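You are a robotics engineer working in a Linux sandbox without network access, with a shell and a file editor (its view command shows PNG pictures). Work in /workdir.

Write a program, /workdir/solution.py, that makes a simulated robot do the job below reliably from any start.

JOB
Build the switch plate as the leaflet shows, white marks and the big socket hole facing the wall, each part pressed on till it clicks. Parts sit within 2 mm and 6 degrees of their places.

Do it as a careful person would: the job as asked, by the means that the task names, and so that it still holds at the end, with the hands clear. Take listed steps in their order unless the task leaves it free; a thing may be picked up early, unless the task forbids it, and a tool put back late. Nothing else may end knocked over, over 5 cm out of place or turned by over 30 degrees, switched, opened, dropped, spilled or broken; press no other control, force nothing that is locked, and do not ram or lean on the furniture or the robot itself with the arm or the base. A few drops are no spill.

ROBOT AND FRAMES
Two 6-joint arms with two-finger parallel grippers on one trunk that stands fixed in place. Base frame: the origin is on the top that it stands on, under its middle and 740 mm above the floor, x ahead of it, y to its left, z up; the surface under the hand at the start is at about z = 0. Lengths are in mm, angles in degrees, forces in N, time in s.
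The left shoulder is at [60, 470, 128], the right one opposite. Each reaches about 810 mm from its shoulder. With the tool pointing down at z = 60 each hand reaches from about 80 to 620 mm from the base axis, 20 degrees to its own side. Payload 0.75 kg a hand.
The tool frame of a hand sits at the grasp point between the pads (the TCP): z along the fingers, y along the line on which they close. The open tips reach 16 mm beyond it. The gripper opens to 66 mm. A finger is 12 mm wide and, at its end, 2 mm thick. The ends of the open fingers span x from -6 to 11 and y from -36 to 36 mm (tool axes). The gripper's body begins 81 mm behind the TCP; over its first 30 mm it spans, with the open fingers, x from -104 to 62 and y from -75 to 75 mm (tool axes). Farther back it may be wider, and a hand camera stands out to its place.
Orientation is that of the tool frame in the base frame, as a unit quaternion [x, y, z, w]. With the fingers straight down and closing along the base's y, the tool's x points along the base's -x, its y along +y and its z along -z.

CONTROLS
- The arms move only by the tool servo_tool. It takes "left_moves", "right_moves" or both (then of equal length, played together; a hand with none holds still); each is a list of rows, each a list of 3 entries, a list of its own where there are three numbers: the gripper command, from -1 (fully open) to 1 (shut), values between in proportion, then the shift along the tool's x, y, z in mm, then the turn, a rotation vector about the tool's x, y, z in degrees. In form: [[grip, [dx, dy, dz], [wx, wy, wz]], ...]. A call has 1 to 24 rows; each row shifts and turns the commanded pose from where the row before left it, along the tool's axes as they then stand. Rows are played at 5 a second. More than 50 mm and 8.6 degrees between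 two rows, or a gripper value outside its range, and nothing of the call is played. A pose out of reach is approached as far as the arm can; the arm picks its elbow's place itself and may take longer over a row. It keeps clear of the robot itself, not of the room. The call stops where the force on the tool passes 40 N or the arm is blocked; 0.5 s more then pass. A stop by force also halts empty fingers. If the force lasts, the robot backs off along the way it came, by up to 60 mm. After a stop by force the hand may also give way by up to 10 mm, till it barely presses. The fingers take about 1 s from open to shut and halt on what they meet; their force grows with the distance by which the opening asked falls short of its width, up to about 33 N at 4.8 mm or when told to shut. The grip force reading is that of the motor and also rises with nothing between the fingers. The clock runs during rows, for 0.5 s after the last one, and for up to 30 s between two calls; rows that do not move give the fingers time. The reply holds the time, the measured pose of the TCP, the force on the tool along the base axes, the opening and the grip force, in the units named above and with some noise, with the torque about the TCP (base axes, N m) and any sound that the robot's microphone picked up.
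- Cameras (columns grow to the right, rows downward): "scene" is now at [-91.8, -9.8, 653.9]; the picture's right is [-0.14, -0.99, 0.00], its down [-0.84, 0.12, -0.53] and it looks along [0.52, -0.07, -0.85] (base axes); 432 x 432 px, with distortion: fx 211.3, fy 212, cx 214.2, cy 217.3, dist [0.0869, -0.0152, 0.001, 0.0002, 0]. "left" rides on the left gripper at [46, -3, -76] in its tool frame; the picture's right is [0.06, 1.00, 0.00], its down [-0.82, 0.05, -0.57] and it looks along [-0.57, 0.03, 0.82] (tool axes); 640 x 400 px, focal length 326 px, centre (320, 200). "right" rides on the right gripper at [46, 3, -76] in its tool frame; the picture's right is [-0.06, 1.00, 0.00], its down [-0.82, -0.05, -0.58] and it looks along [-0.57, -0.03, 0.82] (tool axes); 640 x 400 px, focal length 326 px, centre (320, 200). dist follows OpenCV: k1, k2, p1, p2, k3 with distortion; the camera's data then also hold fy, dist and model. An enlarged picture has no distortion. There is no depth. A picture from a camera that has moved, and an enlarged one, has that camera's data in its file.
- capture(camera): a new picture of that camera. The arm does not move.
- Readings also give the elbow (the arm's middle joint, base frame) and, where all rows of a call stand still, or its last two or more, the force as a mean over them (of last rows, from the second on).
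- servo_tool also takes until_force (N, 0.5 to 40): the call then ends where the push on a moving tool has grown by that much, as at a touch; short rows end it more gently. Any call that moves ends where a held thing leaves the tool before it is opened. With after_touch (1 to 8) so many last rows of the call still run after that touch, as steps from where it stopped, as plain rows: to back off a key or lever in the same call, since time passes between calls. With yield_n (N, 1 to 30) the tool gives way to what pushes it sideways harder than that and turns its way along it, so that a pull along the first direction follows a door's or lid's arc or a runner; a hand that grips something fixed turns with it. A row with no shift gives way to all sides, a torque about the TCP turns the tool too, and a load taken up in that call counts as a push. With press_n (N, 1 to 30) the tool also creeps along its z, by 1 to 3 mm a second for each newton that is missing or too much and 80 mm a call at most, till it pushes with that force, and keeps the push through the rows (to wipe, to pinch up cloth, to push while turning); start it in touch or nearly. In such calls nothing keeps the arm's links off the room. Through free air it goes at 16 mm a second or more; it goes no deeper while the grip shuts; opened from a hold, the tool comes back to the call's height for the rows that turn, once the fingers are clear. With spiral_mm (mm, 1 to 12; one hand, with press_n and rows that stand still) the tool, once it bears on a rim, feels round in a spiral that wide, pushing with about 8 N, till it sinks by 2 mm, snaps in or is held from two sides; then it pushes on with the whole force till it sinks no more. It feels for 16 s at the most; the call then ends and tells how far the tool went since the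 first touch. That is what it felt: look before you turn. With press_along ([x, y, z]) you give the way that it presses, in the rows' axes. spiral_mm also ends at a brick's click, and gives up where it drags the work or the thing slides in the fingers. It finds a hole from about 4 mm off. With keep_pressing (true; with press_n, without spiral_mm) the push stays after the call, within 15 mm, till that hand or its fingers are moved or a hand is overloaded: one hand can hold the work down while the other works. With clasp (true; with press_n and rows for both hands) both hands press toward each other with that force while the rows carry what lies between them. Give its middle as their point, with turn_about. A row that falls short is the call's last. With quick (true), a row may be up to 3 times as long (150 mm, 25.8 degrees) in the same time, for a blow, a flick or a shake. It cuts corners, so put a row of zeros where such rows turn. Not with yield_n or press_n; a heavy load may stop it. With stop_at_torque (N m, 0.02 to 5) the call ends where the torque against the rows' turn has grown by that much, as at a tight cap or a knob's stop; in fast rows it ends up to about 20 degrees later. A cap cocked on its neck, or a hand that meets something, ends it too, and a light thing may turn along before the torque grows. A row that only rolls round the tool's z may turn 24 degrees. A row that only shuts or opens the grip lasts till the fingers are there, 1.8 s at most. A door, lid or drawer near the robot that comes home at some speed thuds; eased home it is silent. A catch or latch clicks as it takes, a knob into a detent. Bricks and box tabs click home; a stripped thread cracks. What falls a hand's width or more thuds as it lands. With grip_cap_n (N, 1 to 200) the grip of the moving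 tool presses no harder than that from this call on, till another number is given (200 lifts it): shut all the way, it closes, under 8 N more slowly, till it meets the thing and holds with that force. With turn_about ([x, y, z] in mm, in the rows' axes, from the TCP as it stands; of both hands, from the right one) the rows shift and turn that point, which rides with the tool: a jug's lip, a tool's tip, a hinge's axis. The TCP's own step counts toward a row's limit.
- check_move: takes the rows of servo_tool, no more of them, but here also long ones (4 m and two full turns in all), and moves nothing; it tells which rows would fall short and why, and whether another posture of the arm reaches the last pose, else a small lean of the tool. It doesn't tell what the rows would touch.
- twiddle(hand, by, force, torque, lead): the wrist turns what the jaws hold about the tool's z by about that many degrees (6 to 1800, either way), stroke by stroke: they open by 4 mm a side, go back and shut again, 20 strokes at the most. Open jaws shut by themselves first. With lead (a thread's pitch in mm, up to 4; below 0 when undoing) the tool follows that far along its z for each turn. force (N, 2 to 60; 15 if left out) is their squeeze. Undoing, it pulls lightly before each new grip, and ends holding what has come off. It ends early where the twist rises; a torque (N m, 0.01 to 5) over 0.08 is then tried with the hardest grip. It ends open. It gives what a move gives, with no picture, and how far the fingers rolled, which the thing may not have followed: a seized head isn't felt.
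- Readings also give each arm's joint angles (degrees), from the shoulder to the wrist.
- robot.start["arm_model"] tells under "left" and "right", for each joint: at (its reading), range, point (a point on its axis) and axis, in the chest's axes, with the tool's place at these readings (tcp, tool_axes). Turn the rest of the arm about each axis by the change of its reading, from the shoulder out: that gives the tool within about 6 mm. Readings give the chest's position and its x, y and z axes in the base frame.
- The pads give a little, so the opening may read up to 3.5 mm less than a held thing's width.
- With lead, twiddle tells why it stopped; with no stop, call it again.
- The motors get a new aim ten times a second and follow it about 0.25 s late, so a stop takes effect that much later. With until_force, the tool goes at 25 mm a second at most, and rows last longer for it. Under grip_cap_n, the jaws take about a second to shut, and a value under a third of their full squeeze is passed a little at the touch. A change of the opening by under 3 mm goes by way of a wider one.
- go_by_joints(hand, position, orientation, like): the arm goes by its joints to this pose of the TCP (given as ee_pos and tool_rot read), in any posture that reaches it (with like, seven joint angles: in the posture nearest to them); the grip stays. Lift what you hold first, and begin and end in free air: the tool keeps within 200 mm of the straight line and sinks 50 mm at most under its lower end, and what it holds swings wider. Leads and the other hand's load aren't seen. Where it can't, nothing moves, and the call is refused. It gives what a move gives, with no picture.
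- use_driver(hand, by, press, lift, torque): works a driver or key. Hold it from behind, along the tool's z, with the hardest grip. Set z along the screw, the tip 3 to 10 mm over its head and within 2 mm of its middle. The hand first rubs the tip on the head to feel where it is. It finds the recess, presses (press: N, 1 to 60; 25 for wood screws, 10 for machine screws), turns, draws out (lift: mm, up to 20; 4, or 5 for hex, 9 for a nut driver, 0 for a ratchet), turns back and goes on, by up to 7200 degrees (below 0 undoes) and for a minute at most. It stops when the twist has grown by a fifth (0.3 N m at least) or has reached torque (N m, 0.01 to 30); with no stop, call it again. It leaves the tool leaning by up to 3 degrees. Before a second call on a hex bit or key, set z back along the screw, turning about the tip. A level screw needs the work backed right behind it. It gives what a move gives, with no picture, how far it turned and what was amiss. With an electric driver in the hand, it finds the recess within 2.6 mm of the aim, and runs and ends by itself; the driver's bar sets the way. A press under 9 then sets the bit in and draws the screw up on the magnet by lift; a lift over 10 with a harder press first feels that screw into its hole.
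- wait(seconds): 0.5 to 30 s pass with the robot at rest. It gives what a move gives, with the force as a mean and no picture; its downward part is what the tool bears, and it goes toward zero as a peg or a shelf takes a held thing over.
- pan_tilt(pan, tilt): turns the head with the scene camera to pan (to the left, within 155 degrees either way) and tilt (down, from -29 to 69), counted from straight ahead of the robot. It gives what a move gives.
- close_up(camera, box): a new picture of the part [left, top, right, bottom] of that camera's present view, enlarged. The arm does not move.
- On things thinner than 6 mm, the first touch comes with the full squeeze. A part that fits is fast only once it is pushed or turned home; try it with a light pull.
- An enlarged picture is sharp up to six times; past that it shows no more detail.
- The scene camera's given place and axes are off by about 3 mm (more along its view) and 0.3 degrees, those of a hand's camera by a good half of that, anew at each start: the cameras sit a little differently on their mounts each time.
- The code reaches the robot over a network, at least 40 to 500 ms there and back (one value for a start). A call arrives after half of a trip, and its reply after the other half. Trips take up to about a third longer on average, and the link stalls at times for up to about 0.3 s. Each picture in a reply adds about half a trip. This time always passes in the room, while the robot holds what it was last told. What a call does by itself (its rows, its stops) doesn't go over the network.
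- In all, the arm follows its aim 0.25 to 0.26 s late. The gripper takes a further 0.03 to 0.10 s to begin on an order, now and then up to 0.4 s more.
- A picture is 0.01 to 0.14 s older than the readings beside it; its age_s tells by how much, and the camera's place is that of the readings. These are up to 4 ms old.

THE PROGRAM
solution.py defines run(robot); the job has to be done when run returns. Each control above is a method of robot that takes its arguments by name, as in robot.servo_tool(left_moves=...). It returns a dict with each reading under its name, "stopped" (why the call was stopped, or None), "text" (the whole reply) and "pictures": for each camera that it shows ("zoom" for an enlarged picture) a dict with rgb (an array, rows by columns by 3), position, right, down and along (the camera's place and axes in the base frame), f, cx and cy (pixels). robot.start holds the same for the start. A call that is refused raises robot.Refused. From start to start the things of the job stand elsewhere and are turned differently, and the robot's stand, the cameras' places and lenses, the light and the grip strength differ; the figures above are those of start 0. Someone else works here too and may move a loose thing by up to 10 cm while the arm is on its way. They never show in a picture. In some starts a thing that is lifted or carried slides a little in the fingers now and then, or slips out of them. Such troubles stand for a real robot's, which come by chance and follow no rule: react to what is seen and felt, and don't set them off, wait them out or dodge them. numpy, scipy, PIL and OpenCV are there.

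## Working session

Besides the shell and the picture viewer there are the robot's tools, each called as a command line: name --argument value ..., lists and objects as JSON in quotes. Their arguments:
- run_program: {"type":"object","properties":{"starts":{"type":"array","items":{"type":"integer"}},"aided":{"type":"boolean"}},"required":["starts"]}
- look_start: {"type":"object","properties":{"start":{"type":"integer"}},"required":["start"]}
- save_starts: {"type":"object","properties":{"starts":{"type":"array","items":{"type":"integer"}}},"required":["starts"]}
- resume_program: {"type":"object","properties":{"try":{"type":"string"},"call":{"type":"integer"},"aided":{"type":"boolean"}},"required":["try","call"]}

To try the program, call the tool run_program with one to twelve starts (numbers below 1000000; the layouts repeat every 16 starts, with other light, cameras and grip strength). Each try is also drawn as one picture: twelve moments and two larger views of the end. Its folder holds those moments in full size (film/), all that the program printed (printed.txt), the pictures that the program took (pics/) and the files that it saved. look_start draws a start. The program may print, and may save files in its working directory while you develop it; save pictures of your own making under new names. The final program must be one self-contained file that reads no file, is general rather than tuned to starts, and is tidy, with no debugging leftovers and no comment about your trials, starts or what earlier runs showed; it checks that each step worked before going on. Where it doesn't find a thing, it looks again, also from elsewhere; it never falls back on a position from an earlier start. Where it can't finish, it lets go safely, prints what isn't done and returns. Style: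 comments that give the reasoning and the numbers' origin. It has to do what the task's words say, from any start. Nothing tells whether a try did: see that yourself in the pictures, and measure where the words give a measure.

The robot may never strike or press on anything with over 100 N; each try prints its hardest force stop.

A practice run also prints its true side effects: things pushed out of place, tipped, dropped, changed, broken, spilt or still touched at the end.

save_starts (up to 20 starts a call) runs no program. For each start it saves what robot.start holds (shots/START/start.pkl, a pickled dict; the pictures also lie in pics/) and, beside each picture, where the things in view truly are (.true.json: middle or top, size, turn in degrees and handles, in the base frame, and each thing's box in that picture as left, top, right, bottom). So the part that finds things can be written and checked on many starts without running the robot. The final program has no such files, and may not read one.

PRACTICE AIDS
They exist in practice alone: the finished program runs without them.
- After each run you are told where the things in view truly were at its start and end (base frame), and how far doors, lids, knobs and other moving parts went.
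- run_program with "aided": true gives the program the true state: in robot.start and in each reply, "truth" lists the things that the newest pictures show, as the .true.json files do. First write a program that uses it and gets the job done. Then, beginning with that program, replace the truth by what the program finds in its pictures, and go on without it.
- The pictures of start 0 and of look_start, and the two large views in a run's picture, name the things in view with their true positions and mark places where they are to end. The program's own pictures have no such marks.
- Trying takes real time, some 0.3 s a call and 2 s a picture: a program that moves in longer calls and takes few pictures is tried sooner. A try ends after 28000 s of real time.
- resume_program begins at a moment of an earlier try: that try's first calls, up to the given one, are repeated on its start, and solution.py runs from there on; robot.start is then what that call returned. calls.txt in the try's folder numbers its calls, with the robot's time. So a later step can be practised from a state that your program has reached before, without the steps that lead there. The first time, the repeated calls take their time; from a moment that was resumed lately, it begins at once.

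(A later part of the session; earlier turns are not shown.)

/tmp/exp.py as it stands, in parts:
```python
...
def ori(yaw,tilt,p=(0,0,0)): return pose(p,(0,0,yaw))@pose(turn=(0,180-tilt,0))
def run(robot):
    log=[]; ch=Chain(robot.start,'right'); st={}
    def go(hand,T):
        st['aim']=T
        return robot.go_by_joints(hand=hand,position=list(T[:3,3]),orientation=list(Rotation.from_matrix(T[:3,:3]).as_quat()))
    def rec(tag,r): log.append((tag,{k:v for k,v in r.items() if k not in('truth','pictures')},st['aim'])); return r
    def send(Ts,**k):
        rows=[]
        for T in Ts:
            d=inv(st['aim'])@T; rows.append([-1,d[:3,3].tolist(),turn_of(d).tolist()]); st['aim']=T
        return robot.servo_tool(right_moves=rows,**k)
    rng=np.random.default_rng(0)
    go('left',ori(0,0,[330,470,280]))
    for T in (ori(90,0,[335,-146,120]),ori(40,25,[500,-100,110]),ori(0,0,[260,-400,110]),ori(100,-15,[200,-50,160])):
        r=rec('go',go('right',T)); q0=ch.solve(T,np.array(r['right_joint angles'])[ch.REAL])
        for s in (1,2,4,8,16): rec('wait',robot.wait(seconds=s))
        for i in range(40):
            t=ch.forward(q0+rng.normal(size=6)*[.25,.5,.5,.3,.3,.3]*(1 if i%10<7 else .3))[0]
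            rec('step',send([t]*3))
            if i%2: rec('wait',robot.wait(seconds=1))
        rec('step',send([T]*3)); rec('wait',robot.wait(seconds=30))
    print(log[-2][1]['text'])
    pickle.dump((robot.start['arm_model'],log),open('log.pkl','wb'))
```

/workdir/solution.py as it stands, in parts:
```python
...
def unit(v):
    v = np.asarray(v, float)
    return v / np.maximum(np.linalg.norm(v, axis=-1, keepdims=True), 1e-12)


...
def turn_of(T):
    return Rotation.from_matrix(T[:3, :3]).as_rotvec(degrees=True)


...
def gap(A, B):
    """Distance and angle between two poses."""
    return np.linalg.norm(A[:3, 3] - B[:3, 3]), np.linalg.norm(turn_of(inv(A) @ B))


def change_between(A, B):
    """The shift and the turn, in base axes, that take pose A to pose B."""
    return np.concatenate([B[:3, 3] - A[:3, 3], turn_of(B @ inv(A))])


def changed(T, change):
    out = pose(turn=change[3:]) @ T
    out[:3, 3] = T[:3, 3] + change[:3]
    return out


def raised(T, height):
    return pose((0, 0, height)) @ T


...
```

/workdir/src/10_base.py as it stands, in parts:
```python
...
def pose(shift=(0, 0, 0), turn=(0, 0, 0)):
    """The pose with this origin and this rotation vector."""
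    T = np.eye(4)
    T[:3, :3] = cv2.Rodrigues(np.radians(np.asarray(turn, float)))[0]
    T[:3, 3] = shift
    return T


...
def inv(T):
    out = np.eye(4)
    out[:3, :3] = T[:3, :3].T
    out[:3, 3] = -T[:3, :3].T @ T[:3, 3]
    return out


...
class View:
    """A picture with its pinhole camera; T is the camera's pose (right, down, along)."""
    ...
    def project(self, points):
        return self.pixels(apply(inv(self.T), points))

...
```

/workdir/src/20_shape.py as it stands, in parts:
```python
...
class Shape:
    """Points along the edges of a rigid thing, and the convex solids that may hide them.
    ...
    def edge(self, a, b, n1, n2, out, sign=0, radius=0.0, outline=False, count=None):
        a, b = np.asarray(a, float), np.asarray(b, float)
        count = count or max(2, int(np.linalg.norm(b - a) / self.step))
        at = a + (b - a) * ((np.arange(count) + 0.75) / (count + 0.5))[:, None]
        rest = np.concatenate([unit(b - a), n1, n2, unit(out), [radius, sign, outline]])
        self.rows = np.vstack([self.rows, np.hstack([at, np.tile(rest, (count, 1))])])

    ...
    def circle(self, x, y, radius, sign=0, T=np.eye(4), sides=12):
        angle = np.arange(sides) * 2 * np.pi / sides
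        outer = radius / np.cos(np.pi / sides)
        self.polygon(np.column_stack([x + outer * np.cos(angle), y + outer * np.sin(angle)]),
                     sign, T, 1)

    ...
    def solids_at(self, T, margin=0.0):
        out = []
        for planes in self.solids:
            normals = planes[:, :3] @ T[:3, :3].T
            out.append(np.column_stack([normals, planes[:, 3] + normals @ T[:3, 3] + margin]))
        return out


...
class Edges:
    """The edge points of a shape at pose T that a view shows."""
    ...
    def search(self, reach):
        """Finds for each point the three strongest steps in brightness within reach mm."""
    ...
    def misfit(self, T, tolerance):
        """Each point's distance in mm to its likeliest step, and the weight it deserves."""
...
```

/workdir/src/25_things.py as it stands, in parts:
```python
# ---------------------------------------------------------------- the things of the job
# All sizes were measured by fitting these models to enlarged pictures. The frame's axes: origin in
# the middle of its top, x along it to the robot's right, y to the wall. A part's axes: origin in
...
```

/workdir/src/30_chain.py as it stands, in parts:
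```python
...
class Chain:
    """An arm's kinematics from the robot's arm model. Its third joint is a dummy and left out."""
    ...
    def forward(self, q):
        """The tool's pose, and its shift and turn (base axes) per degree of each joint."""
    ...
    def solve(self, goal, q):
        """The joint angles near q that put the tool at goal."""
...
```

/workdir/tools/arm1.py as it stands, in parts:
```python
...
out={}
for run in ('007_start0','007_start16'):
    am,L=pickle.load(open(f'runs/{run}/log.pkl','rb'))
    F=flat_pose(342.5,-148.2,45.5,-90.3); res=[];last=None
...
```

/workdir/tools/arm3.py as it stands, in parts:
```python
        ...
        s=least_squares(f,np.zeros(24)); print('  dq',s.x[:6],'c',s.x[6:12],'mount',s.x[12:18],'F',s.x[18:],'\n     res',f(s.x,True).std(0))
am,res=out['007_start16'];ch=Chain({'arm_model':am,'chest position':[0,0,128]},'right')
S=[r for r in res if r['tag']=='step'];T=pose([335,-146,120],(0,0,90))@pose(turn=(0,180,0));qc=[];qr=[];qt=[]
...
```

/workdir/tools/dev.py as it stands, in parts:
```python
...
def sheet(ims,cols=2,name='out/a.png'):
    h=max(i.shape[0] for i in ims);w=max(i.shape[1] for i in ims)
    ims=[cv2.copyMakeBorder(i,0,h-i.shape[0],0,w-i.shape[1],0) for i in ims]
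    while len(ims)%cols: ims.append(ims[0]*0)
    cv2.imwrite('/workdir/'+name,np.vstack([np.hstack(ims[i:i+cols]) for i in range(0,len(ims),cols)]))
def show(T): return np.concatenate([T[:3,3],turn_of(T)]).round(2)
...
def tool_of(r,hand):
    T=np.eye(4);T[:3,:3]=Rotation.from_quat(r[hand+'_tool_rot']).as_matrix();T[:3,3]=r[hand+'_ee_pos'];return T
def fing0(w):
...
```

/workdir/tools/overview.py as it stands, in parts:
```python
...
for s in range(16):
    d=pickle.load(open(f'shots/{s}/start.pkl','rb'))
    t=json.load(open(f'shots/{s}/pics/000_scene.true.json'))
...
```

View /workdir/out/a.png

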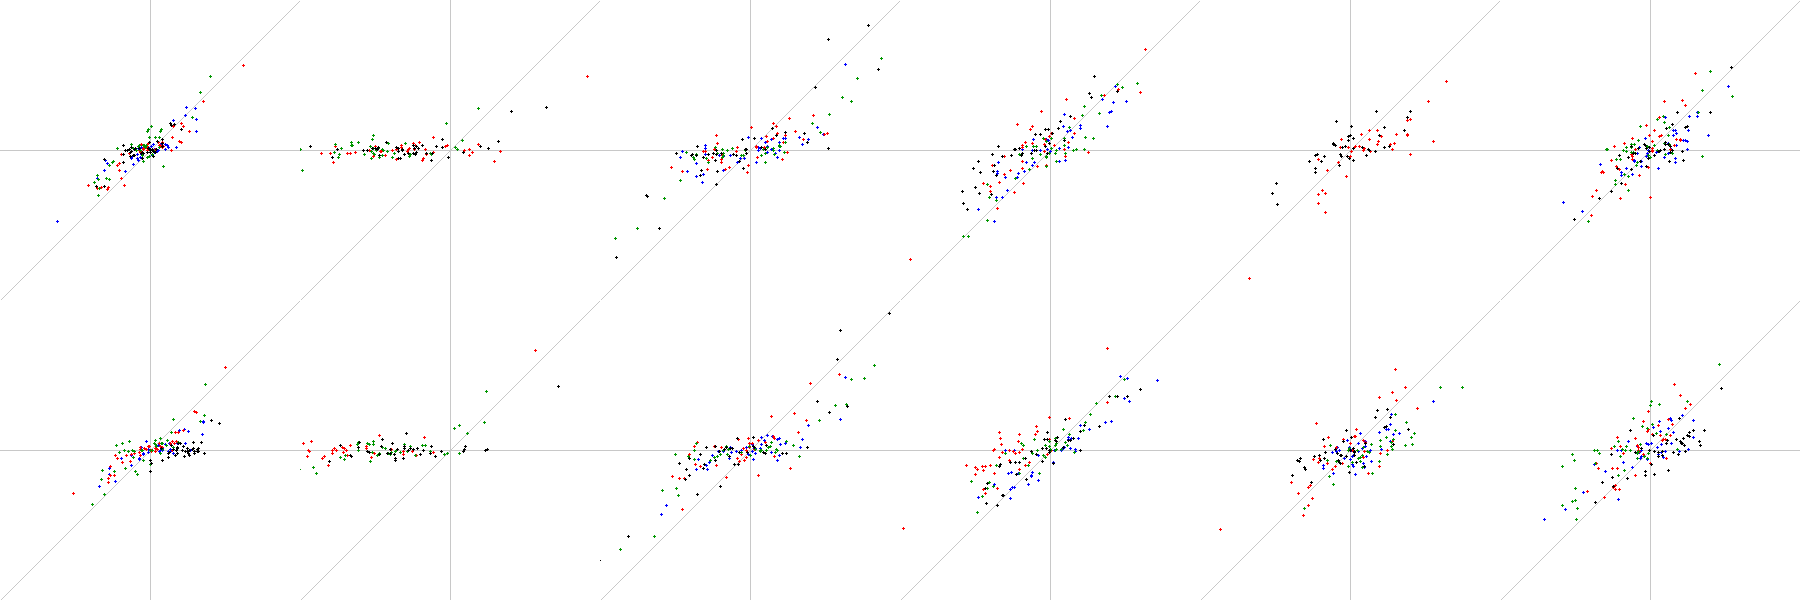

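```bash
cd /workdir && cat >> tools/dev.py <<'E'
def plot(series,w=640,h=200):
    im=np.full((h,w,3),255,np.uint8); lo=min(min(s) for s in series);hi=max(max(s) for s in series)
    for s,c in zip(series,((255,0,0),(0,0,255),(0,150,0),(0,0,0))):
        P=np.column_stack([np.linspace(5,w-5,len(s)),h-5-(np.array(s)-lo)/(hi-lo)*(h-10)]).astype(np.int32)
        cv2.polylines(im,[P],False,c,1,cv2.LINE_AA)
        for p in P: cv2.circle(im,tuple(int(x) for x in p),1,c,-1)
    cv2.putText(im,f'{lo:.2f}..{hi:.2f}',(5,15),0,.5,(0,0,0)); return im
E
cat > tools/arm5.py <<'E'
exec(open('/workdir/tools/dev.py').read())
D=[]
for run in sorted(glob.glob('runs/008*')):
    am,L=pickle.load(open(run+'/log.pkl','rb'));ch=Chain({'arm_model':am,'chest position':[0,0,128]},'right')
    Q=[];C=[];W=[];t=[]
    for tag,r,aim in L:
        q=ch.solve(tool_of(r,'right'),np.array(r['right_joint angles'])[ch.REAL]);J=ch.forward(q)[1]
        Q.append(q);C.append(ch.solve(aim,q));W.append(r['right_wrist_force']+r['right_moment']);t.append(r['time'])
    Q,C,W,t=map(np.array,(Q,C,W,t));n=len(L)//4;D.append((Q,C,W))
    print('reading vs joints',(Q-np.array([np.array(l[1]['right_joint angles'])[ch.REAL] for l in L]))[:n].std(0))
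    i=np.arange(6,n);A=np.column_stack([(C-Q)[i],np.ones(len(i))]);x=np.linalg.lstsq(A,W[i],rcond=None)[0];print(x.T,(A@x-W[i]).std(0),W[i].std(0))
i=np.arange(n,2*n)
sheet([plot([D[0][1][i,j],D[0][0][i,j],D[1][0][i,j]-D[1][1][i,j]+D[0][1][i,j]]) for j in range(6)])
E
python3 tools/arm5.py
```

```text
reading vs joints [0.03 0.04 0.06 0.06 0.07 0.07]
[[ 1.97 -4.51  6.37  1.34  6.45  0.81 -2.66]
 [-2.18 -5.93  7.08  0.35  7.57  2.04 -3.84]
 [-1.46  1.17  4.6   0.65  3.11  1.05  2.17]
 [ 0.24  0.09  0.1  -0.16  0.16 -0.15  0.13]
 [-0.24 -0.05 -0.13 -0.15 -0.18  0.1  -0.1 ]
 [ 0.01 -0.02 -0.01  0.07  0.02  0.03 -0.02]] [2.1  2.26 1.39 0.14 0.13 0.03] [3.56 4.1  1.88 0.15 0.15 0.04]
reading vs joints [0.04 0.04 0.07 0.06 0.07 0.07]
[[ 1.46 -3.51  8.11  0.58  5.96 -0.96 -0.18]
 [-1.86 -3.77  9.6  -0.79  7.78 -0.42 -0.04]
 [-0.79  1.79  5.62 -0.05  2.86  0.27  3.53]
 [-0.08 -0.04 -0.08 -0.19  0.22 -0.13 -0.07]
 [ 0.06 -0.01 -0.01 -0.09 -0.16  0.03 -0.  ]
 [-0.02  0.   -0.01  0.09 -0.01  0.07 -0.  ]] [1.56 1.94 1.02 0.11 0.1  0.03] [3.28 3.78 1.62 0.12 0.11 0.03]
```

View /workdir/out/a.png

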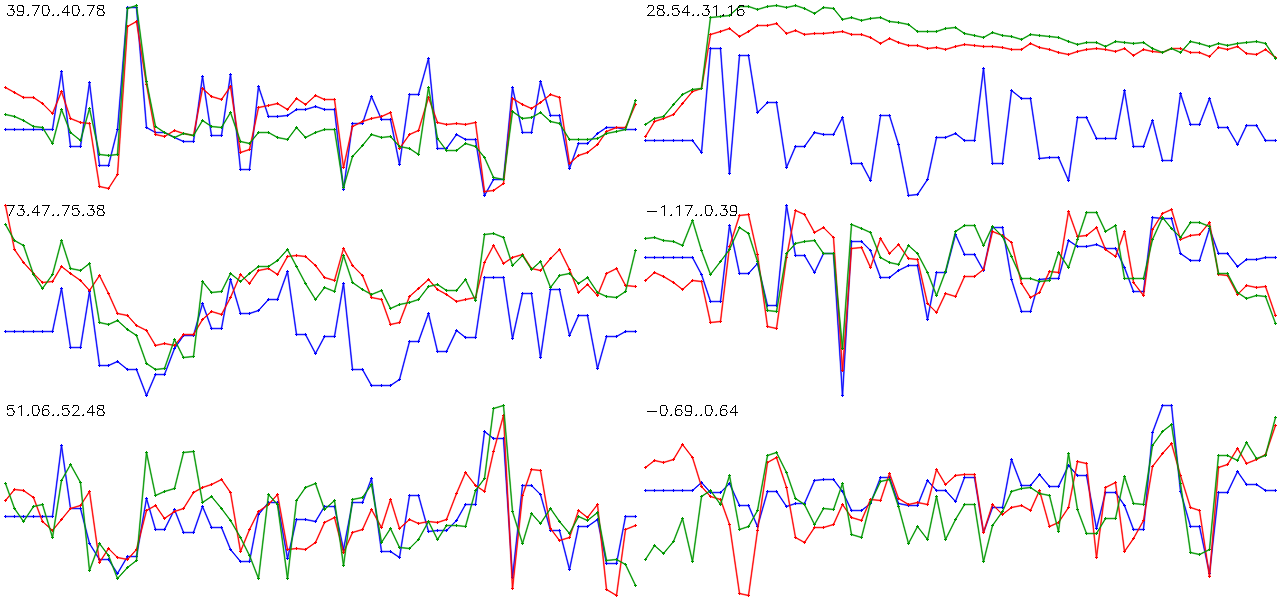

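```bash
cd /workdir && python3 - <<'E'
s=open('/tmp/exp.py').read()
s=s[:s.index("    for T in (ori(90")]+'''
    T=ori(90,0,[335,-146,130]); rec('go',go('right',T))
    for i in range(40): rec('wait',robot.wait(seconds=2))
    for i in range(40): rec('still',send([T]*3))
    for i in range(40): rec('still',send([T]))
    for i in range(40): rec('tiny',send([T@pose((.05*(-1)**i,0,0))]))
    for i in range(40): rec('tiny',send([T@pose((.5,0,0)),T]))
    pickle.dump((robot.start['arm_model'],log),open('log.pkl','wb'))
'''
open('/tmp/exp2.py','w').write(s)
E
cat src/10_base.py src/30_chain.py /tmp/exp2.py > solution.py; cat > tools/arm6.py <<'E'
exec(open('/workdir/tools/dev.py').read())
am,L=pickle.load(open('runs/009_start0/log.pkl','rb'));ims=[]
for h in ('right','left'):
    ch=Chain({'arm_model':am,'chest position':[0,0,128]},h)
    Q=np.array([ch.solve(tool_of(r,h),np.array(r[h+'_joint angles'])[ch.REAL]) for _,r,_ in L])[12:]; Q-=Q.mean(0)
    P=np.array([r[h+'_ee_pos'] for _,r,_ in L])[12:];P-=P.mean(0)
    ims+=[plot(P.T),plot(Q.T[:3]),plot(Q.T[3:])]
sheet([ims[i] for i in (0,3,1,4,2,5)])
E
```

```text
(no output)
```

run_program --starts '[0]' --aided true

```text
start 0: the program ran to its end; ended at 299 s after 202 calls; force stops 0; side effects: none; picture: runs/009_start0/film.png
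truly, at the start (base frame, mm): socket module middle [497.0, 118.0, 18.0], turned 152.0 degrees; red switch module middle [548.0, -449.0, 19.0], turned -82.0 degrees; blue switch module middle [174.0, 5.0, 19.0], turned -71.0 degrees; fan regulator module middle [261.0, -369.0, 23.0], turned -115.0 degrees; black switch module middle [345.0, 262.0, 19.0], turned 69.0 degrees; black switch module middle [398.0, -478.0, 19.0], turned 107.0 degrees; fan knob middle [387.0, 46.0, 8.0], turned -125.0 degrees; cover plate middle [511.0, -81.0, 15.0], turned -92.0 degrees; cover rest middle [488.0, -162.0, 8.0], turned -90.0 degrees; switch plate leaflet middle [682.0, -147.0, 133.0], turned -91.0 degrees; parts bin middle [670.0, 350.0, 63.0], turned -90.0 degrees
truly, at the end (base frame, mm): socket module middle [497.0, 118.0, 18.0], turned 152.0 degrees; red switch module middle [548.0, -449.0, 19.0], turned -82.0 degrees; blue switch module middle [174.0, 5.0, 19.0], turned -71.0 degrees; fan regulator module middle [261.0, -369.0, 23.0], turned -115.0 degrees; black switch module middle [345.0, 262.0, 19.0], turned 69.0 degrees; black switch module middle [398.0, -478.0, 19.0], turned 107.0 degrees; fan knob middle [387.0, 46.0, 8.0], turned -125.0 degrees; cover plate middle [511.0, -81.0, 15.0], turned -92.0 degrees; cover rest middle [488.0, -162.0, 8.0], turned -90.0 degrees; switch plate leaflet middle [682.0, -147.0, 133.0], turned -91.0 degrees; parts bin middle [670.0, 350.0, 63.0], turned -90.0 degrees
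```

```bash
cd /workdir && python3 tools/arm6.py
```

```text
(no output)
```

View /workdir/out/a.png

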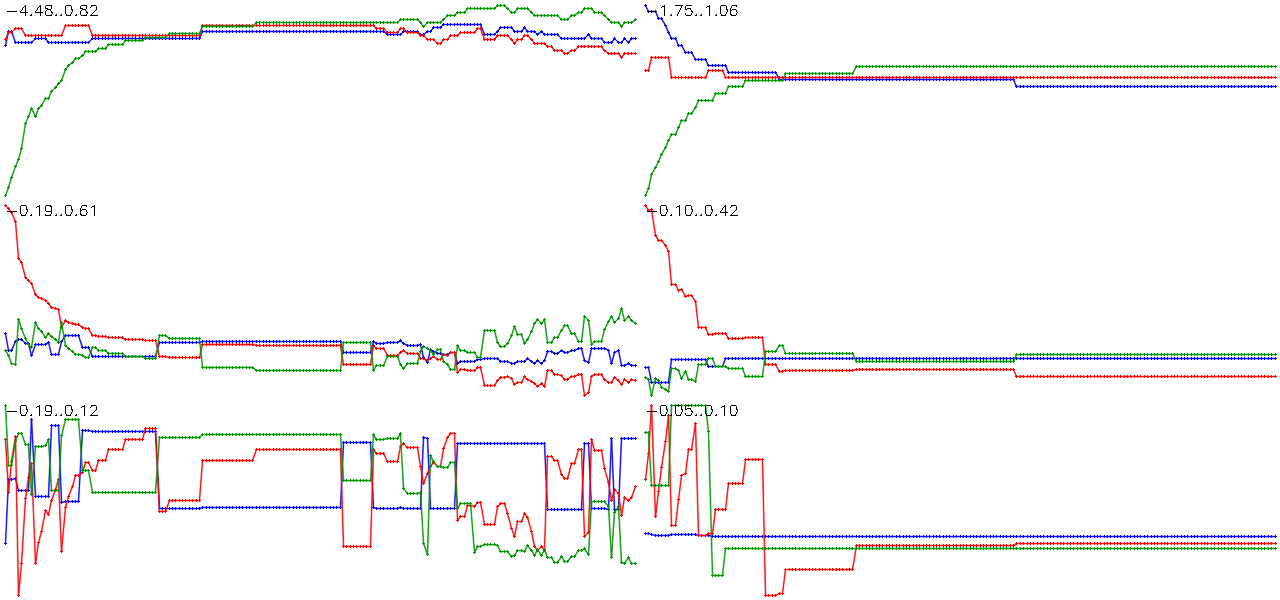

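```bash
cd /workdir
cat > tools/geo_fing.py <<'E'
exec(open('/workdir/tools/dev.py').read())
def fing(w,x0,x1,s0,s1,zt,yo,sy,t,so,xo,sx,ys=0):
    s=Shape(1.513)
    for sg in (-1,1):
        def P(x,sx_,y,sy_,h): return (x+sx_*h,sg*(w/2+y+sy_*h)+ys,zt-h)
        n=(0.4,0,-1)
        s.edge(P(x0,s0,yo,sy,0),P(x1,s1,yo,sy,0),n,n,(0,-sg,0),1,count=16)
        s.edge(P(x0,s0,yo,sy,0),P(x0,s0,yo,sy,45),n,n,(-1,0,0),1,count=25)
        s.edge(P(x1+xo,sx,yo+t,so,1),P(x1+xo,sx,yo+t,so,30),n,n,(1,0,0),1,count=20)
    return s
P=dict(x0=-.5,x1=9.5,s0=-.2,s1=.2,zt=16,yo=0,sy=0,t=1,so=.3,xo=0,sx=.2,ys=0)
MOUNT={}
for h in ('left','right'):
    D=[pickle.load(open(f'shots/{s}/start.pkl','rb')) for s in range(16)]
    M=np.mean([show(inv(tool_of(d,h))@View(d['pictures'][h]).T) for d in D],0);print(h,M);M=pose(M[:3],M[3:]);MOUNT[h]=M
    G=[]
    for d in D:
        v=View(d['pictures'][h]);v.T=M
        f=Fit([v],fing(66,**P),np.eye(4),[2,2,2,.2,.2,.2],[4,3,2,1,.5]);G.append((v,f))
    print(np.mean([show(f.T) for v,f in G],0),np.std([show(f.T) for v,f in G],0),[round(f.share,2) for v,f in G])
# widths series
from scipy.optimize import least_squares
obs=[]
for gi,run in enumerate(('007_start0','007_start16')):
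    am,L=pickle.load(open(f'runs/{run}/log.pkl','rb'))
    for tag,h,r,p,cmd in [l for l in L if l[0]=='grip']+[l for l in L if l[0]=='cal' and l[1]=='right'][:4]:
        v=View(p);v.T=MOUNT[h];obs.append((gi,v,r['right_width']))
        if tag=='grip' and gi==0: print(cmd,r['right_width'],r['right_finger_force'])
free=['x0','x1','s0','yo','sy','t','so','sx'];x=np.array([P[k] for k in free]+[0]*6);x00=x.copy()
for reach in (3,2,1,.5):
    E=[]
    for gi,v,w in obs:
        if w<12: continue
        T=pose(x[8+3*gi:11+3*gi]);sh=fing(w,**{**P,**dict(zip(free,x))});e=Edges(v,sh,T);e.search(reach);off,wt=e.misfit(T,reach/2)
        idx=[np.argmin(np.linalg.norm(sh.rows[:,:3]-p,axis=1)) for p in e.points];E.append((gi,v,w,e,off,wt,idx))
    def f(x):
        return np.concatenate([np.sqrt(wt)*(np.sum((v.project(fing(w,**{**P,**dict(zip(free,x))}).rows[idx,:3]+x[8+3*gi:11+3*gi])-e.pixels)*e.normal,1)/e.scale-off)/.1 for gi,v,w,e,off,wt,idx in E]+[(x-x00)/[1,1,.2,1,.05,1,.2,.2,2,2,2,2,2,2]])
    s=least_squares(f,x);x=s.x;print(dict(zip(free,x.round(3).tolist())),x[8:],s.fun.std())
P.update(zip(free,x))
for h in ('left','right'):
    G=[]
    for d in D:
        v=View(d['pictures'][h]);v.T=MOUNT[h]
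        f=Fit([v],fing(66,**P),np.eye(4),[2,2,2,.2,.2,.2],[4,3,2,1,.5]);G.append((v,f))
    print(np.mean([show(f.T) for v,f in G],0),np.std([show(f.T) for v,f in G],0),np.array([f.share for v,f in G]))
E
python3 tools/geo_fing.py | sed 's/np.float64//g'
```

```text
left [ 46.44  -2.63 -76.07 -28.11 -26.41  83.62]
[-0.14  0.26 -0.44 -0.02 -0.05  0.03] [1.42 1.03 2.21 0.04 0.01 0.04] [(0.86), (0.8), (0.87), (0.7), (0.79), (0.8), (0.84), (0.89), (0.81), (0.55), (0.82), (0.89), (0.91), (0.83), (0.93), (0.9)]
right [ 46.66   2.82 -76.63 -26.87 -28.51  90.2 ]
[-0.16  0.63 -0.73  0.03 -0.05 -0.03] [1.04 1.24 0.94 0.04 0.01 0.04] [(0.75), (0.85), (0.61), (0.84), (0.66), (0.8), (0.82), (0.79), (0.76), (0.9), (0.91), (0.88), (0.89), (0.82), (0.85), (0.72)]
-0.6 53.0 0.2
-0.3 43.0 0.0
0 33.0 0.1
0.3 23.0 0.2
0.6 13.0 0.0
0.9 4.0 0.1
1 0.0 26.1
{'x0': 0.01, 'x1': 8.422, 's0': -0.274, 'yo': 0.07, 'sy': 0.051, 't': 4.581, 'so': 0.233, 'sx': 0.262} [-2.03 -0.9  -0.69 -0.24  0.2  -2.4 ] 2.6274072526654524
{'x0': -0.485, 'x1': 9.085, 's0': -0.339, 'yo': 0.017, 'sy': 0.089, 't': 2.668, 'so': 0.372, 'sx': 0.221} [-1.78 -1.16 -1.86  0.18  0.2  -3.27] 0.9379477320214513
{'x0': -0.6, 'x1': 9.236, 's0': -0.349, 'yo': 0.038, 'sy': 0.095, 't': 1.799, 'so': 0.431, 'sx': 0.204} [-1.71 -1.19 -1.81  0.25  0.2  -3.22] 0.7814622953774892
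{'x0': -0.62, 'x1': 9.265, 's0': -0.349, 'yo': 0.038, 'sy': 0.095, 't': 1.632, 'so': 0.44, 'sx': 0.201} [-1.69 -1.19 -1.82  0.27  0.19 -3.22] 0.6533218793738457
[-0.71  0.31 -0.28  0.03  0.03  0.01] [1.5  1.04 2.28 0.05 0.03 0.06] [0.99 0.95 0.98 0.86 0.95 0.99 0.98 1.   0.96 0.68 0.96 1.   1.   0.98 1.   0.97]
[-0.83  0.55 -0.63 -0.04  0.03 -0.05] [1.11 1.23 1.02 0.05 0.02 0.08] [0.98 0.89 0.78 0.9  0.75 0.98 0.92 0.92 0.93 1.   1.   0.93 0.98 0.96 0.93 0.92]
```

```bash
cd /workdir && cat > src/30_chain.py <<'E'

# ---------------------------------------------------------------- the arms

class Chain:
    """An arm's kinematics: waist, shoulder, elbow, forearm roll, wrist pitch, tool roll."""

    REAL = [0, 1, 3, 4, 5, 6]  # the arm model lists a third joint that doesn't move

    def __init__(self, start, side):
        model = start["arm_model"][side]
        at, self.range, axes, points = (
            np.array(model[key], float)[self.REAL] for key in ("at", "range", "axis", "point"))
        self.mirror = np.sign(axes[0, 2])
        self.shoulder = points[1] + start["chest position"]
        upper = points[2] - points[1]
        self.upper = np.linalg.norm(upper)
        self.fore = np.linalg.norm(points[4] - points[2])
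        self.hand = np.linalg.norm(model["tcp"] - points[4])
        outward = pose(turn=(0, 0, self.mirror * at[0]))[:3, 0]
        self.crook = np.degrees(np.arctan2(upper @ outward, upper[2])) - at[1]

    def links(self, q):
        """The poses of elbow, wrist and tool."""
        elbow = (pose(self.shoulder, (0, 0, self.mirror * q[0]))
                 @ pose(turn=(0, q[1] + self.crook, 0))
                 @ pose((0, 0, self.upper), (0, q[2] - self.crook, 0)))
        wrist = (elbow @ pose((0, 0, self.fore), (0, 0, self.mirror * q[3]))
                 @ pose(turn=(0, q[4], 0)))
        return elbow, wrist, wrist @ pose((0, 0, self.hand), (0, 0, self.mirror * q[5]))

    def forward(self, q):
        return self.links(q)[2]

    def solve(self, T):
        """The joint angles, elbow up, for a tool pose; out of reach the elbow comes out straight."""
        x, y, z = T[:3, 3] - self.hand * T[:3, 2] - self.shoulder
        waist = np.arctan2(y, x)
        bend = np.arccos(np.clip((x * x + y * y + z * z - self.upper ** 2 - self.fore ** 2)
                                 / (2 * self.upper * self.fore), -1, 1))
        lean = (np.arctan2(np.hypot(x, y), z)
                - np.arctan2(self.fore * np.sin(bend), self.upper + self.fore * np.cos(bend)))
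        waist, bend, lean = np.degrees([waist, bend, lean])
        R = (pose(turn=(0, 0, waist)) @ pose(turn=(0, lean + bend, 0)))[:3, :3].T @ T[:3, :3]
        roll, pitch, spin = np.degrees([np.arctan2(R[1, 2], R[0, 2]),
                                        np.arccos(np.clip(R[2, 2], -1, 1)),
                                        np.arctan2(R[2, 1], -R[2, 0])])
        return np.array([self.mirror * waist, lean - self.crook, bend + self.crook,
                         self.mirror * roll, pitch, self.mirror * spin])

E
cat >> src/25_things.py <<'E'

# The fingers in the tool's axes: their ends lie at z = 16 and reach from x = -0.6 to 9.3.
TIP = np.array([4.3, 0.0, 16.0])
OPEN = 66.0


def finger_shape(width):
    """The fingers as their hand's camera sees them; they widen toward the palm."""
    shape = Shape(1.5)
    facing = (0.4, 0, -1)
    for side in (-1, 1):
        def at(x, y, back):
            return x, side * (width / 2 + y), TIP[2] - back

        shape.edge(at(-0.6, 0, 0), at(9.3, 0, 0), facing, facing, (0, -side, 0), 1, count=16)
        shape.edge(at(-0.6, 0, 0), at(-16.3, 4.3, 45), facing, facing, (-1, 0, 0), 1)
        shape.edge(at(9.5, 2.1, 1), at(15.3, 14.9, 30), facing, facing, (1, 0, 0), 1)
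        faces = [((0, 0, 1), at(0, 0, 0)), ((0, 0, -1), at(0, 0, 85)), ((0, -side, 0), at(0, 0, 0)),
                 ((1, 0, 0.2), at(9.3, 0, 0)), ((-1, 0, 0.25), at(-0.6, 0, 0)),
                 ((0, side, 0.44), at(0, 1.7, 0))]
        shape.solids.append(np.array([[*unit(n), unit(n) @ point] for n, point in faces]))
    return shape

E
cat > src/35_arm.py <<'E'

class Trouble(Exception):
    """A step didn't work as it should."""


class Arm:
    """Moves one hand to true poses.

    The readings are off by an angle for each joint, which calibrate() finds. Each joint is a soft
    spring with friction: within BAND of its aim it only creeps (time constant CREEP), and it rests
    'bias' off its aim, by gravity and because rows aren't played exactly. The bias is estimated
    from how the joint answers each call.
    """

    BAND = np.array([0.2, 1.1, 0.45, 0.15, 0.35, 0.25])    # degrees, from step responses
    CREEP = np.array([4.0, 16.0, 6.0, 2.5, 4.0, 3.0])      # seconds, likewise

    def __init__(self, robot, side):
        self.robot, self.side = robot, side
        self.chain = Chain(robot.start, side)
        self.offsets, self.base = np.zeros(6), np.eye(4)
        self.opening = OPEN
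        self.aim = None       # the pose that the next row starts from
        self.sounds = []
        self.read(robot.start)
        picture = robot.start["pictures"].get(side) or robot.capture(camera=side)["pictures"][side]
        self.mount = inv(self.chain.forward(self.q)) @ View(picture).T
        self.lose_aim()

    def read(self, reply):
        tool = pose(reply[self.side + "_ee_pos"])
        tool[:3, :3] = Rotation.from_quat(reply[self.side + "_tool_rot"]).as_matrix()
        self.q = self.chain.solve(tool)
        self.width = reply[self.side + "_width"]
        self.force = np.array(reply.get(self.side + "_mean force", reply[self.side + "_wrist_force"]))
        self.time = reply["time"]
        self.reply = reply

    @property
    def T(self):
        """Where the tool truly is."""
        return self.base @ self.chain.forward(self.q + self.offsets)

    def joints_for(self, T):
        return self.chain.solve(inv(self.base) @ T) - self.offsets

    def sag(self):
        """How far gravity holds the joints off their aim, as measured at rest."""
        reach = np.hypot(*(self.chain.links(self.q)[1][:2, 3] - self.chain.shoulder[:2]))
        return np.array([0, 0.15 + 0.002 * reach, 0.3, 0, 0, 0])

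    def lose_aim(self):
        """After a stop the robot's aim is only known to be near the hand."""
        self.bias, self.doubt = self.sag(), np.full(6, 0.5 ** 2)
        self.aim = self.chain.forward(self.q)

    def jump(self, T):
        """A free move by the joints; it also makes the aim exactly known."""
        aim = self.chain.forward(self.joints_for(T))
        self.read(self.robot.go_by_joints(
            hand=self.side, position=aim[:3, 3].tolist(),
            orientation=Rotation.from_matrix(aim[:3, :3]).as_quat().tolist()))
        self.aim, self.bias, self.doubt = aim, self.sag(), np.full(6, 0.1 ** 2)

    def play(self, aims, **options):
        """Sends the joints' aims as rows, and learns from the answer."""
        rows, grip = [], float(np.clip(1 - 2 * self.opening / OPEN, -1, 1))
        for aim in map(self.chain.forward, aims):
            distance, angle = gap(self.aim, aim)
            for left in range(int(max(distance / 45, angle / 8)) + 1, 0, -1):
                step = inv(self.aim) @ aim
                shift, turn = np.round(step[:3, 3] / left, 3), np.round(turn_of(step) / left, 3)
                rows.append([grip, shift.tolist(), turn.tolist()])
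                self.aim = self.aim @ pose(shift, turn)
        before, since = self.q, self.time
        for first in range(0, len(rows), 24):
            self.read(self.robot.servo_tool(**{self.side + "_moves": rows[first:first + 24]}, **options))
            if self.reply["stopped"]:
                self.lose_aim()
                raise Trouble(f"the {self.side} arm was stopped: {self.reply['stopped']}")
        share = 1 - np.exp(-min(self.time - since, 0.2 * len(rows) + 1.2) / self.CREEP)
        pull = aims[-1] + self.bias - before
        held = np.clip(pull, -self.BAND, self.BAND)
        surprise = self.q - before - (pull - held) - share * held
        slid = (pull != held) | (np.abs(surprise) > share * self.BAND + 0.15)
        slope = np.where(slid, 1, share)
        noise = np.where(slid, 0.8 * self.BAND, [0.04, 0.04, 0.06, 0.07, 0.07, 0.07]) ** 2
        self.doubt += len(aims) * np.square([0.02, 0.03, 0.03, 0.05, 0.05, 0.05])
        gain = self.doubt * slope / (self.doubt * slope ** 2 + noise)
        self.bias += gain * surprise
        self.doubt *= 1 - gain * slope

    def follow(self, poses):
        """Passes through the poses, one a row, leading each joint by its friction."""
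        path = np.array([self.q] + [self.joints_for(T) for T in poses])
        lead = np.clip(3 * np.diff(path, axis=0), -0.7 * self.BAND, 0.7 * self.BAND)
        self.play(path[1:] + lead - self.bias)

    def nudge(self, T):
        """One correction toward T: the aim under which the joints should just get there."""
        error = self.joints_for(T) - self.q
        lead = np.clip(0.5 * self.CREEP * error, -0.75 * self.BAND, 0.75 * self.BAND)
        self.play([self.q + 0.8 * error + lead - self.bias])

    def rest(self):
        """Takes the pull off the joints, so that the hand stays where it is."""
        self.play([self.q - self.bias])

    def settle(self, T, within=1.0, tries=6):
        for _ in range(tries):
            distance, angle = gap(self.T, T)
            if distance < within and angle < within:
                break
            self.nudge(T)

    def line(self, T, step=20.0):
        change = change_between(self.T, T)
        distance, angle = gap(self.T, T)
        count = int(max(distance / step, angle / 6)) + 2
        self.follow([changed(self.T, change * np.sin(np.pi / 2 * k / count))
                     for k in range(1, count + 1)])

    def look(self, points=None, zoom=6.0):
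        """A picture from this hand, enlarged around the points if given, with the true camera."""
        if points is None:
            view = View(self.robot.capture(camera=self.side)["pictures"][self.side])
        else:
            self.lens.T = self.T @ self.mount
            view = close_up(self.robot, self.side, self.lens, self.lens.project(points), zoom)
        view.T = self.T @ self.mount
        return view

    def fingers(self, margin=1.0):
        return finger_shape(self.width).solids_at(self.T, margin)

E
cat > /tmp/exp.py <<'E'
import pickle
def ori(yaw,tilt,p=(0,0,0)): return pose(p,(0,0,yaw))@pose(turn=(0,180-tilt,0))
def run(robot):
    log=[]
    L,R=Arm(robot,'left'),Arm(robot,'right')
    L.jump(ori(0,0,[300,470,250])); R.jump(ori(0,0,[300,-470,250]))
    rng=np.random.default_rng(0)
    def rec(T): log.append((T,R.T,R.bias.copy(),R.q,R.joints_for(T),R.chain.solve(R.aim),R.time))
    for k in range(6):
        T=ori(90,0,[rng.uniform(260,400),rng.uniform(-220,-30),100])
        R.line(raised(T,40),40); R.line(T,10); rec(T)
        for i in range(12): R.nudge(T); rec(T)
        for i in range(8):
            T=raised(T,-.6); R.nudge(T); rec(T)
        R.rest(); rec(T); R.read(robot.wait(seconds=3)); rec(T)
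        R.line(raised(T,40),40); R.line(ori(rng.uniform(-90,150),0,[rng.uniform(250,500),-400,140]),40)
    pickle.dump(log,open('log.pkl','wb'))
E
cat src/[0-9]*.py /tmp/exp.py > solution.py; cat > tools/arm7.py <<'E'
exec(open('/workdir/tools/dev.py').read())
ims=[]
for run in sorted(glob.glob(f'runs/{sys.argv[1]}*')):
    L=pickle.load(open(run+'/log.pkl','rb'));f=pose((4,0,42))
    E=np.array([change_between(l[0]@f,l[1]@f) for l in L]);n=len(L)//6
    print('lat',np.sqrt((E[:,:2]**2).sum(1).reshape(6,n).__pow__(1).mean(0)));print('z',np.sqrt((E[:,2]**2).reshape(6,n).mean(0)))
    ims+=[plot(np.clip(E[:,:3],-2,2).T,900),plot(np.clip([(l[3]-l[4])[:3] for l in L],-.4,.4).T,900),plot(np.array([l[2][:3] for l in L]).T,900)]
sheet([ims[i] for i in (0,3,1,4,2,5)])
E
```

```text
(no output)
```

run_program --starts '[0,5]' --aided true

```text
start 0: the program ran to its end; ended at 229 s after 160 calls; force stops 0; side effects: none; picture: runs/010_start0/film.png
truly, at the start (base frame, mm): socket module middle [497.0, 118.0, 18.0], turned 152.0 degrees; red switch module middle [548.0, -449.0, 19.0], turned -82.0 degrees; blue switch module middle [174.0, 5.0, 19.0], turned -71.0 degrees; fan regulator module middle [261.0, -369.0, 23.0], turned -115.0 degrees; black switch module middle [345.0, 262.0, 19.0], turned 69.0 degrees; black switch module middle [398.0, -478.0, 19.0], turned 107.0 degrees; fan knob middle [387.0, 46.0, 8.0], turned -125.0 degrees; cover plate middle [511.0, -81.0, 15.0], turned -92.0 degrees; cover rest middle [488.0, -162.0, 8.0], turned -90.0 degrees; switch plate leaflet middle [682.0, -147.0, 133.0], turned -91.0 degrees; parts bin middle [670.0, 350.0, 63.0], turned -90.0 degrees
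truly, at the end (base frame, mm): socket module middle [497.0, 118.0, 18.0], turned 152.0 degrees; red switch module middle [548.0, -449.0, 19.0], turned -82.0 degrees; blue switch module middle [174.0, 5.0, 19.0], turned -71.0 degrees; fan regulator module middle [261.0, -369.0, 23.0], turned -115.0 degrees; black switch module middle [345.0, 262.0, 19.0], turned 69.0 degrees; black switch module middle [398.0, -478.0, 19.0], turned 107.0 degrees; fan knob middle [387.0, 46.0, 8.0], turned -125.0 degrees; cover plate middle [511.0, -81.0, 15.0], turned -92.0 degrees; cover rest middle [488.0, -162.0, 8.0], turned -90.0 degrees; switch plate leaflet middle [682.0, -147.0, 133.0], turned -91.0 degrees; parts bin middle [670.0, 350.0, 63.0], turned -90.0 degrees

start 5: the program ran to its end; ended at 229 s after 160 calls; force stops 0; side effects: none; picture: runs/010_start5/film.png
truly, at the start (base frame, mm): socket module middle [640.0, 178.0, 18.0], turned 167.0 degrees; red switch module middle [361.0, -275.0, 19.0], turned 118.0 degrees; blue switch module middle [276.0, 107.0, 19.0], turned -81.0 degrees; fan regulator module middle [329.0, -364.0, 23.0], turned -9.0 degrees; black switch module middle [553.0, 65.0, 19.0], turned 119.0 degrees; black switch module middle [400.0, -427.0, 19.0], turned 120.0 degrees; fan knob middle [334.0, 246.0, 8.0], turned 166.0 degrees; cover plate middle [534.0, -112.0, 21.0], turned -93.0 degrees; cover rest middle [534.0, -112.0, 8.0], turned -93.0 degrees; switch plate leaflet middle [699.0, -146.0, 133.0], turned -90.0 degrees
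truly, at the end (base frame, mm): socket module middle [640.0, 178.0, 18.0], turned 167.0 degrees; red switch module middle [361.0, -275.0, 19.0], turned 118.0 degrees; blue switch module middle [276.0, 107.0, 19.0], turned -81.0 degrees; fan regulator module middle [329.0, -364.0, 23.0], turned -9.0 degrees; black switch module middle [553.0, 65.0, 19.0], turned 119.0 degrees; black switch module middle [400.0, -427.0, 19.0], turned 120.0 degrees; fan knob middle [334.0, 246.0, 8.0], turned 166.0 degrees; cover plate middle [534.0, -112.0, 21.0], turned -93.0 degrees; cover rest middle [534.0, -112.0, 8.0], turned -93.0 degrees; insulating tape middle [720.0, -550.0, 10.0], turned -90.0 degrees; switch plate leaflet middle [699.0, -146.0, 133.0], turned -90.0 degrees
```

```bash
cd /workdir && python3 tools/arm7.py 010
```

```text
lat [1.2  1.   0.78 0.29 0.8  0.56 0.62 0.57 0.72 0.87 1.06 1.   0.69 1.29 1.17 0.76 0.83 0.96 0.72 0.62 0.78 0.87 0.99]
z [3.87 1.97 1.28 1.57 1.26 1.65 1.55 0.88 0.91 0.54 0.71 0.52 0.47 0.65 0.86 0.76 1.   0.78 1.   0.88 0.62 0.63 1.1 ]
lat [1.53 1.27 1.1  0.99 0.99 1.25 1.13 0.79 0.6  0.9  1.04 1.18 1.04 0.84 0.87 0.92 0.93 0.97 0.93 1.33 0.93 0.98 1.11]
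z [3.74 2.58 1.86 1.35 1.04 1.03 0.59 0.72 1.2  0.66 0.69 0.59 0.82 1.24 1.46 1.36 1.2  0.84 0.96 1.17 0.87 0.91 1.27]
```

View /workdir/out/a.png

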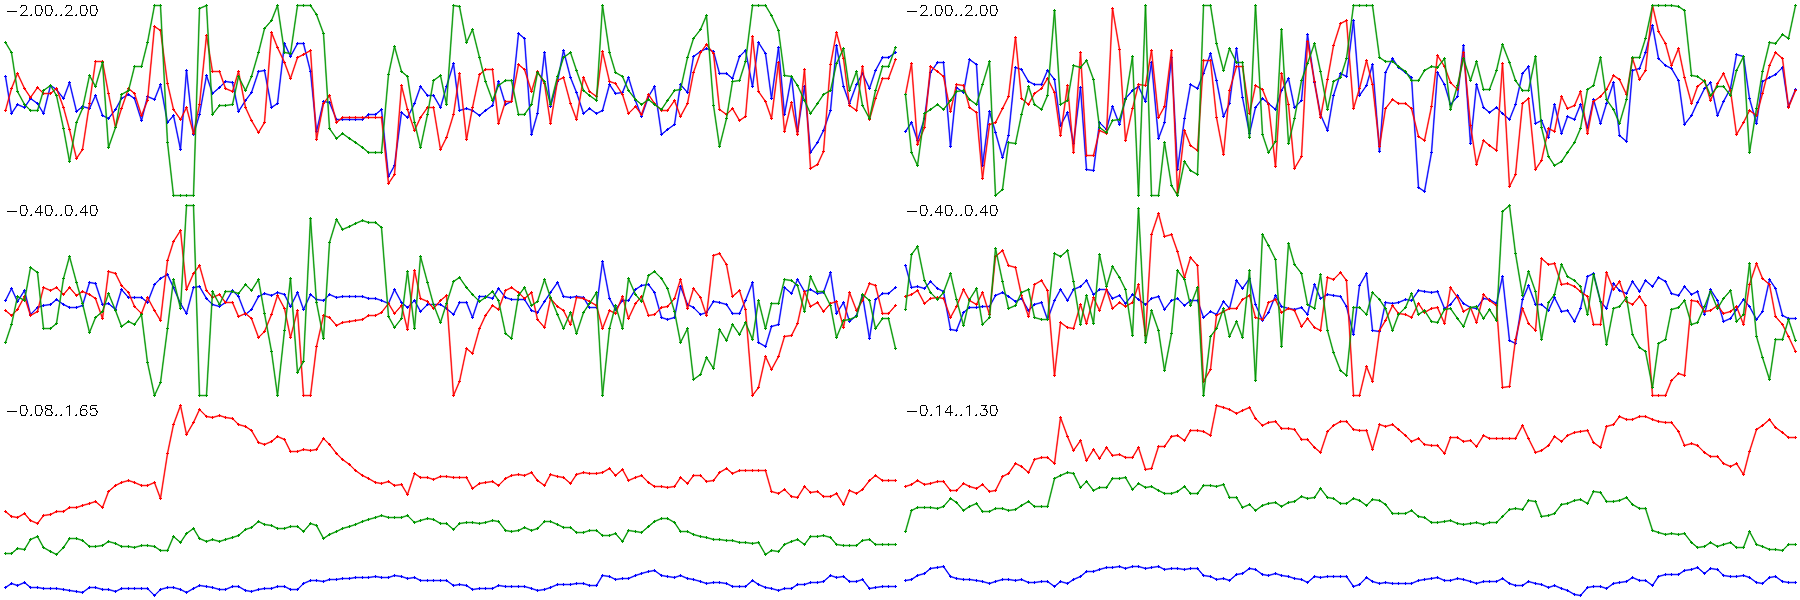

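```bash
cd /workdir && cat > tools/arm8.py <<'E'
exec(open('/workdir/tools/dev.py').read())
ims=[]
for run in sorted(glob.glob(f'runs/{sys.argv[1]}*')):
    L=pickle.load(open(run+'/log.pkl','rb'));n=len(L)//6
    I=np.array([i for i in range(len(L)) if 0<i%n<n-1])
    Q=np.array([l[3] for l in L]);C=np.array([l[5] for l in L]);B=np.array([l[2] for l in L])
    B=np.repeat(B.reshape(6,n,6)[:,8:].mean(1),n,0)
    P=(C+B)[I]-Q[I-1];D=Q[I]-Q[I-1];P0=(C+B-Q)[I-1]
    for j in range(6):
        m=np.abs(P[:,j])<Arm.BAND[j]*.8
        A=np.column_stack([P,P0[:,j]])[m];x=np.linalg.lstsq(A,D[m,j],rcond=None)[0];print(j,x,(A@x-D[m,j]).std().round(3))
        im=np.full((300,300,3),255,np.uint8);cv2.line(im,(150,0),(150,300),(200,)*3);cv2.line(im,(0,150),(300,150),(200,)*3)
        s=75/Arm.BAND[j];cv2.line(im,(75,0),(75,300),(200,)*3);cv2.line(im,(225,0),(225,300),(200,)*3)
        for p,d in zip(P[:,j],D[:,j]): cv2.circle(im,(int(150+s*p),int(150-300*d)),1,(255,0,0),-1)
        ims.append(im)
sheet(ims,6)
E
python3 tools/arm8.py 010
```

```text
0 [ 0.23  0.01 -0.01  0.02 -0.01 -0.01 -0.01] 0.035
1 [-0.    0.04 -0.03 -0.02 -0.01 -0.02 -0.  ] 0.047
2 [-0.1  -0.04  0.17 -0.06 -0.03  0.04  0.03] 0.112
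3 [-0.33 -0.02  0.04  0.22  0.02  0.02  0.26] 0.069
4 [ 0.22 -0.02 -0.08 -0.09  0.12 -0.14  0.02] 0.095
5 [ 0.28  0.02 -0.01  0.2   0.01  0.29  0.24] 0.128
0 [ 0.13  0.01  0.01 -0.04  0.01 -0.02  0.06] 0.036
1 [ 0.03  0.03  0.   -0.01  0.01  0.02 -0.01] 0.047
2 [ 0.15 -0.05  0.19  0.03  0.02 -0.09  0.04] 0.066
3 [-0.26  0.   -0.06  0.57  0.01 -0.06 -0.07] 0.07
4 [-0.34  0.02 -0.11 -0.3   0.27 -0.04 -0.05] 0.12
5 [-0.03  0.01  0.04 -0.07  0.06  0.34  0.07] 0.092
```

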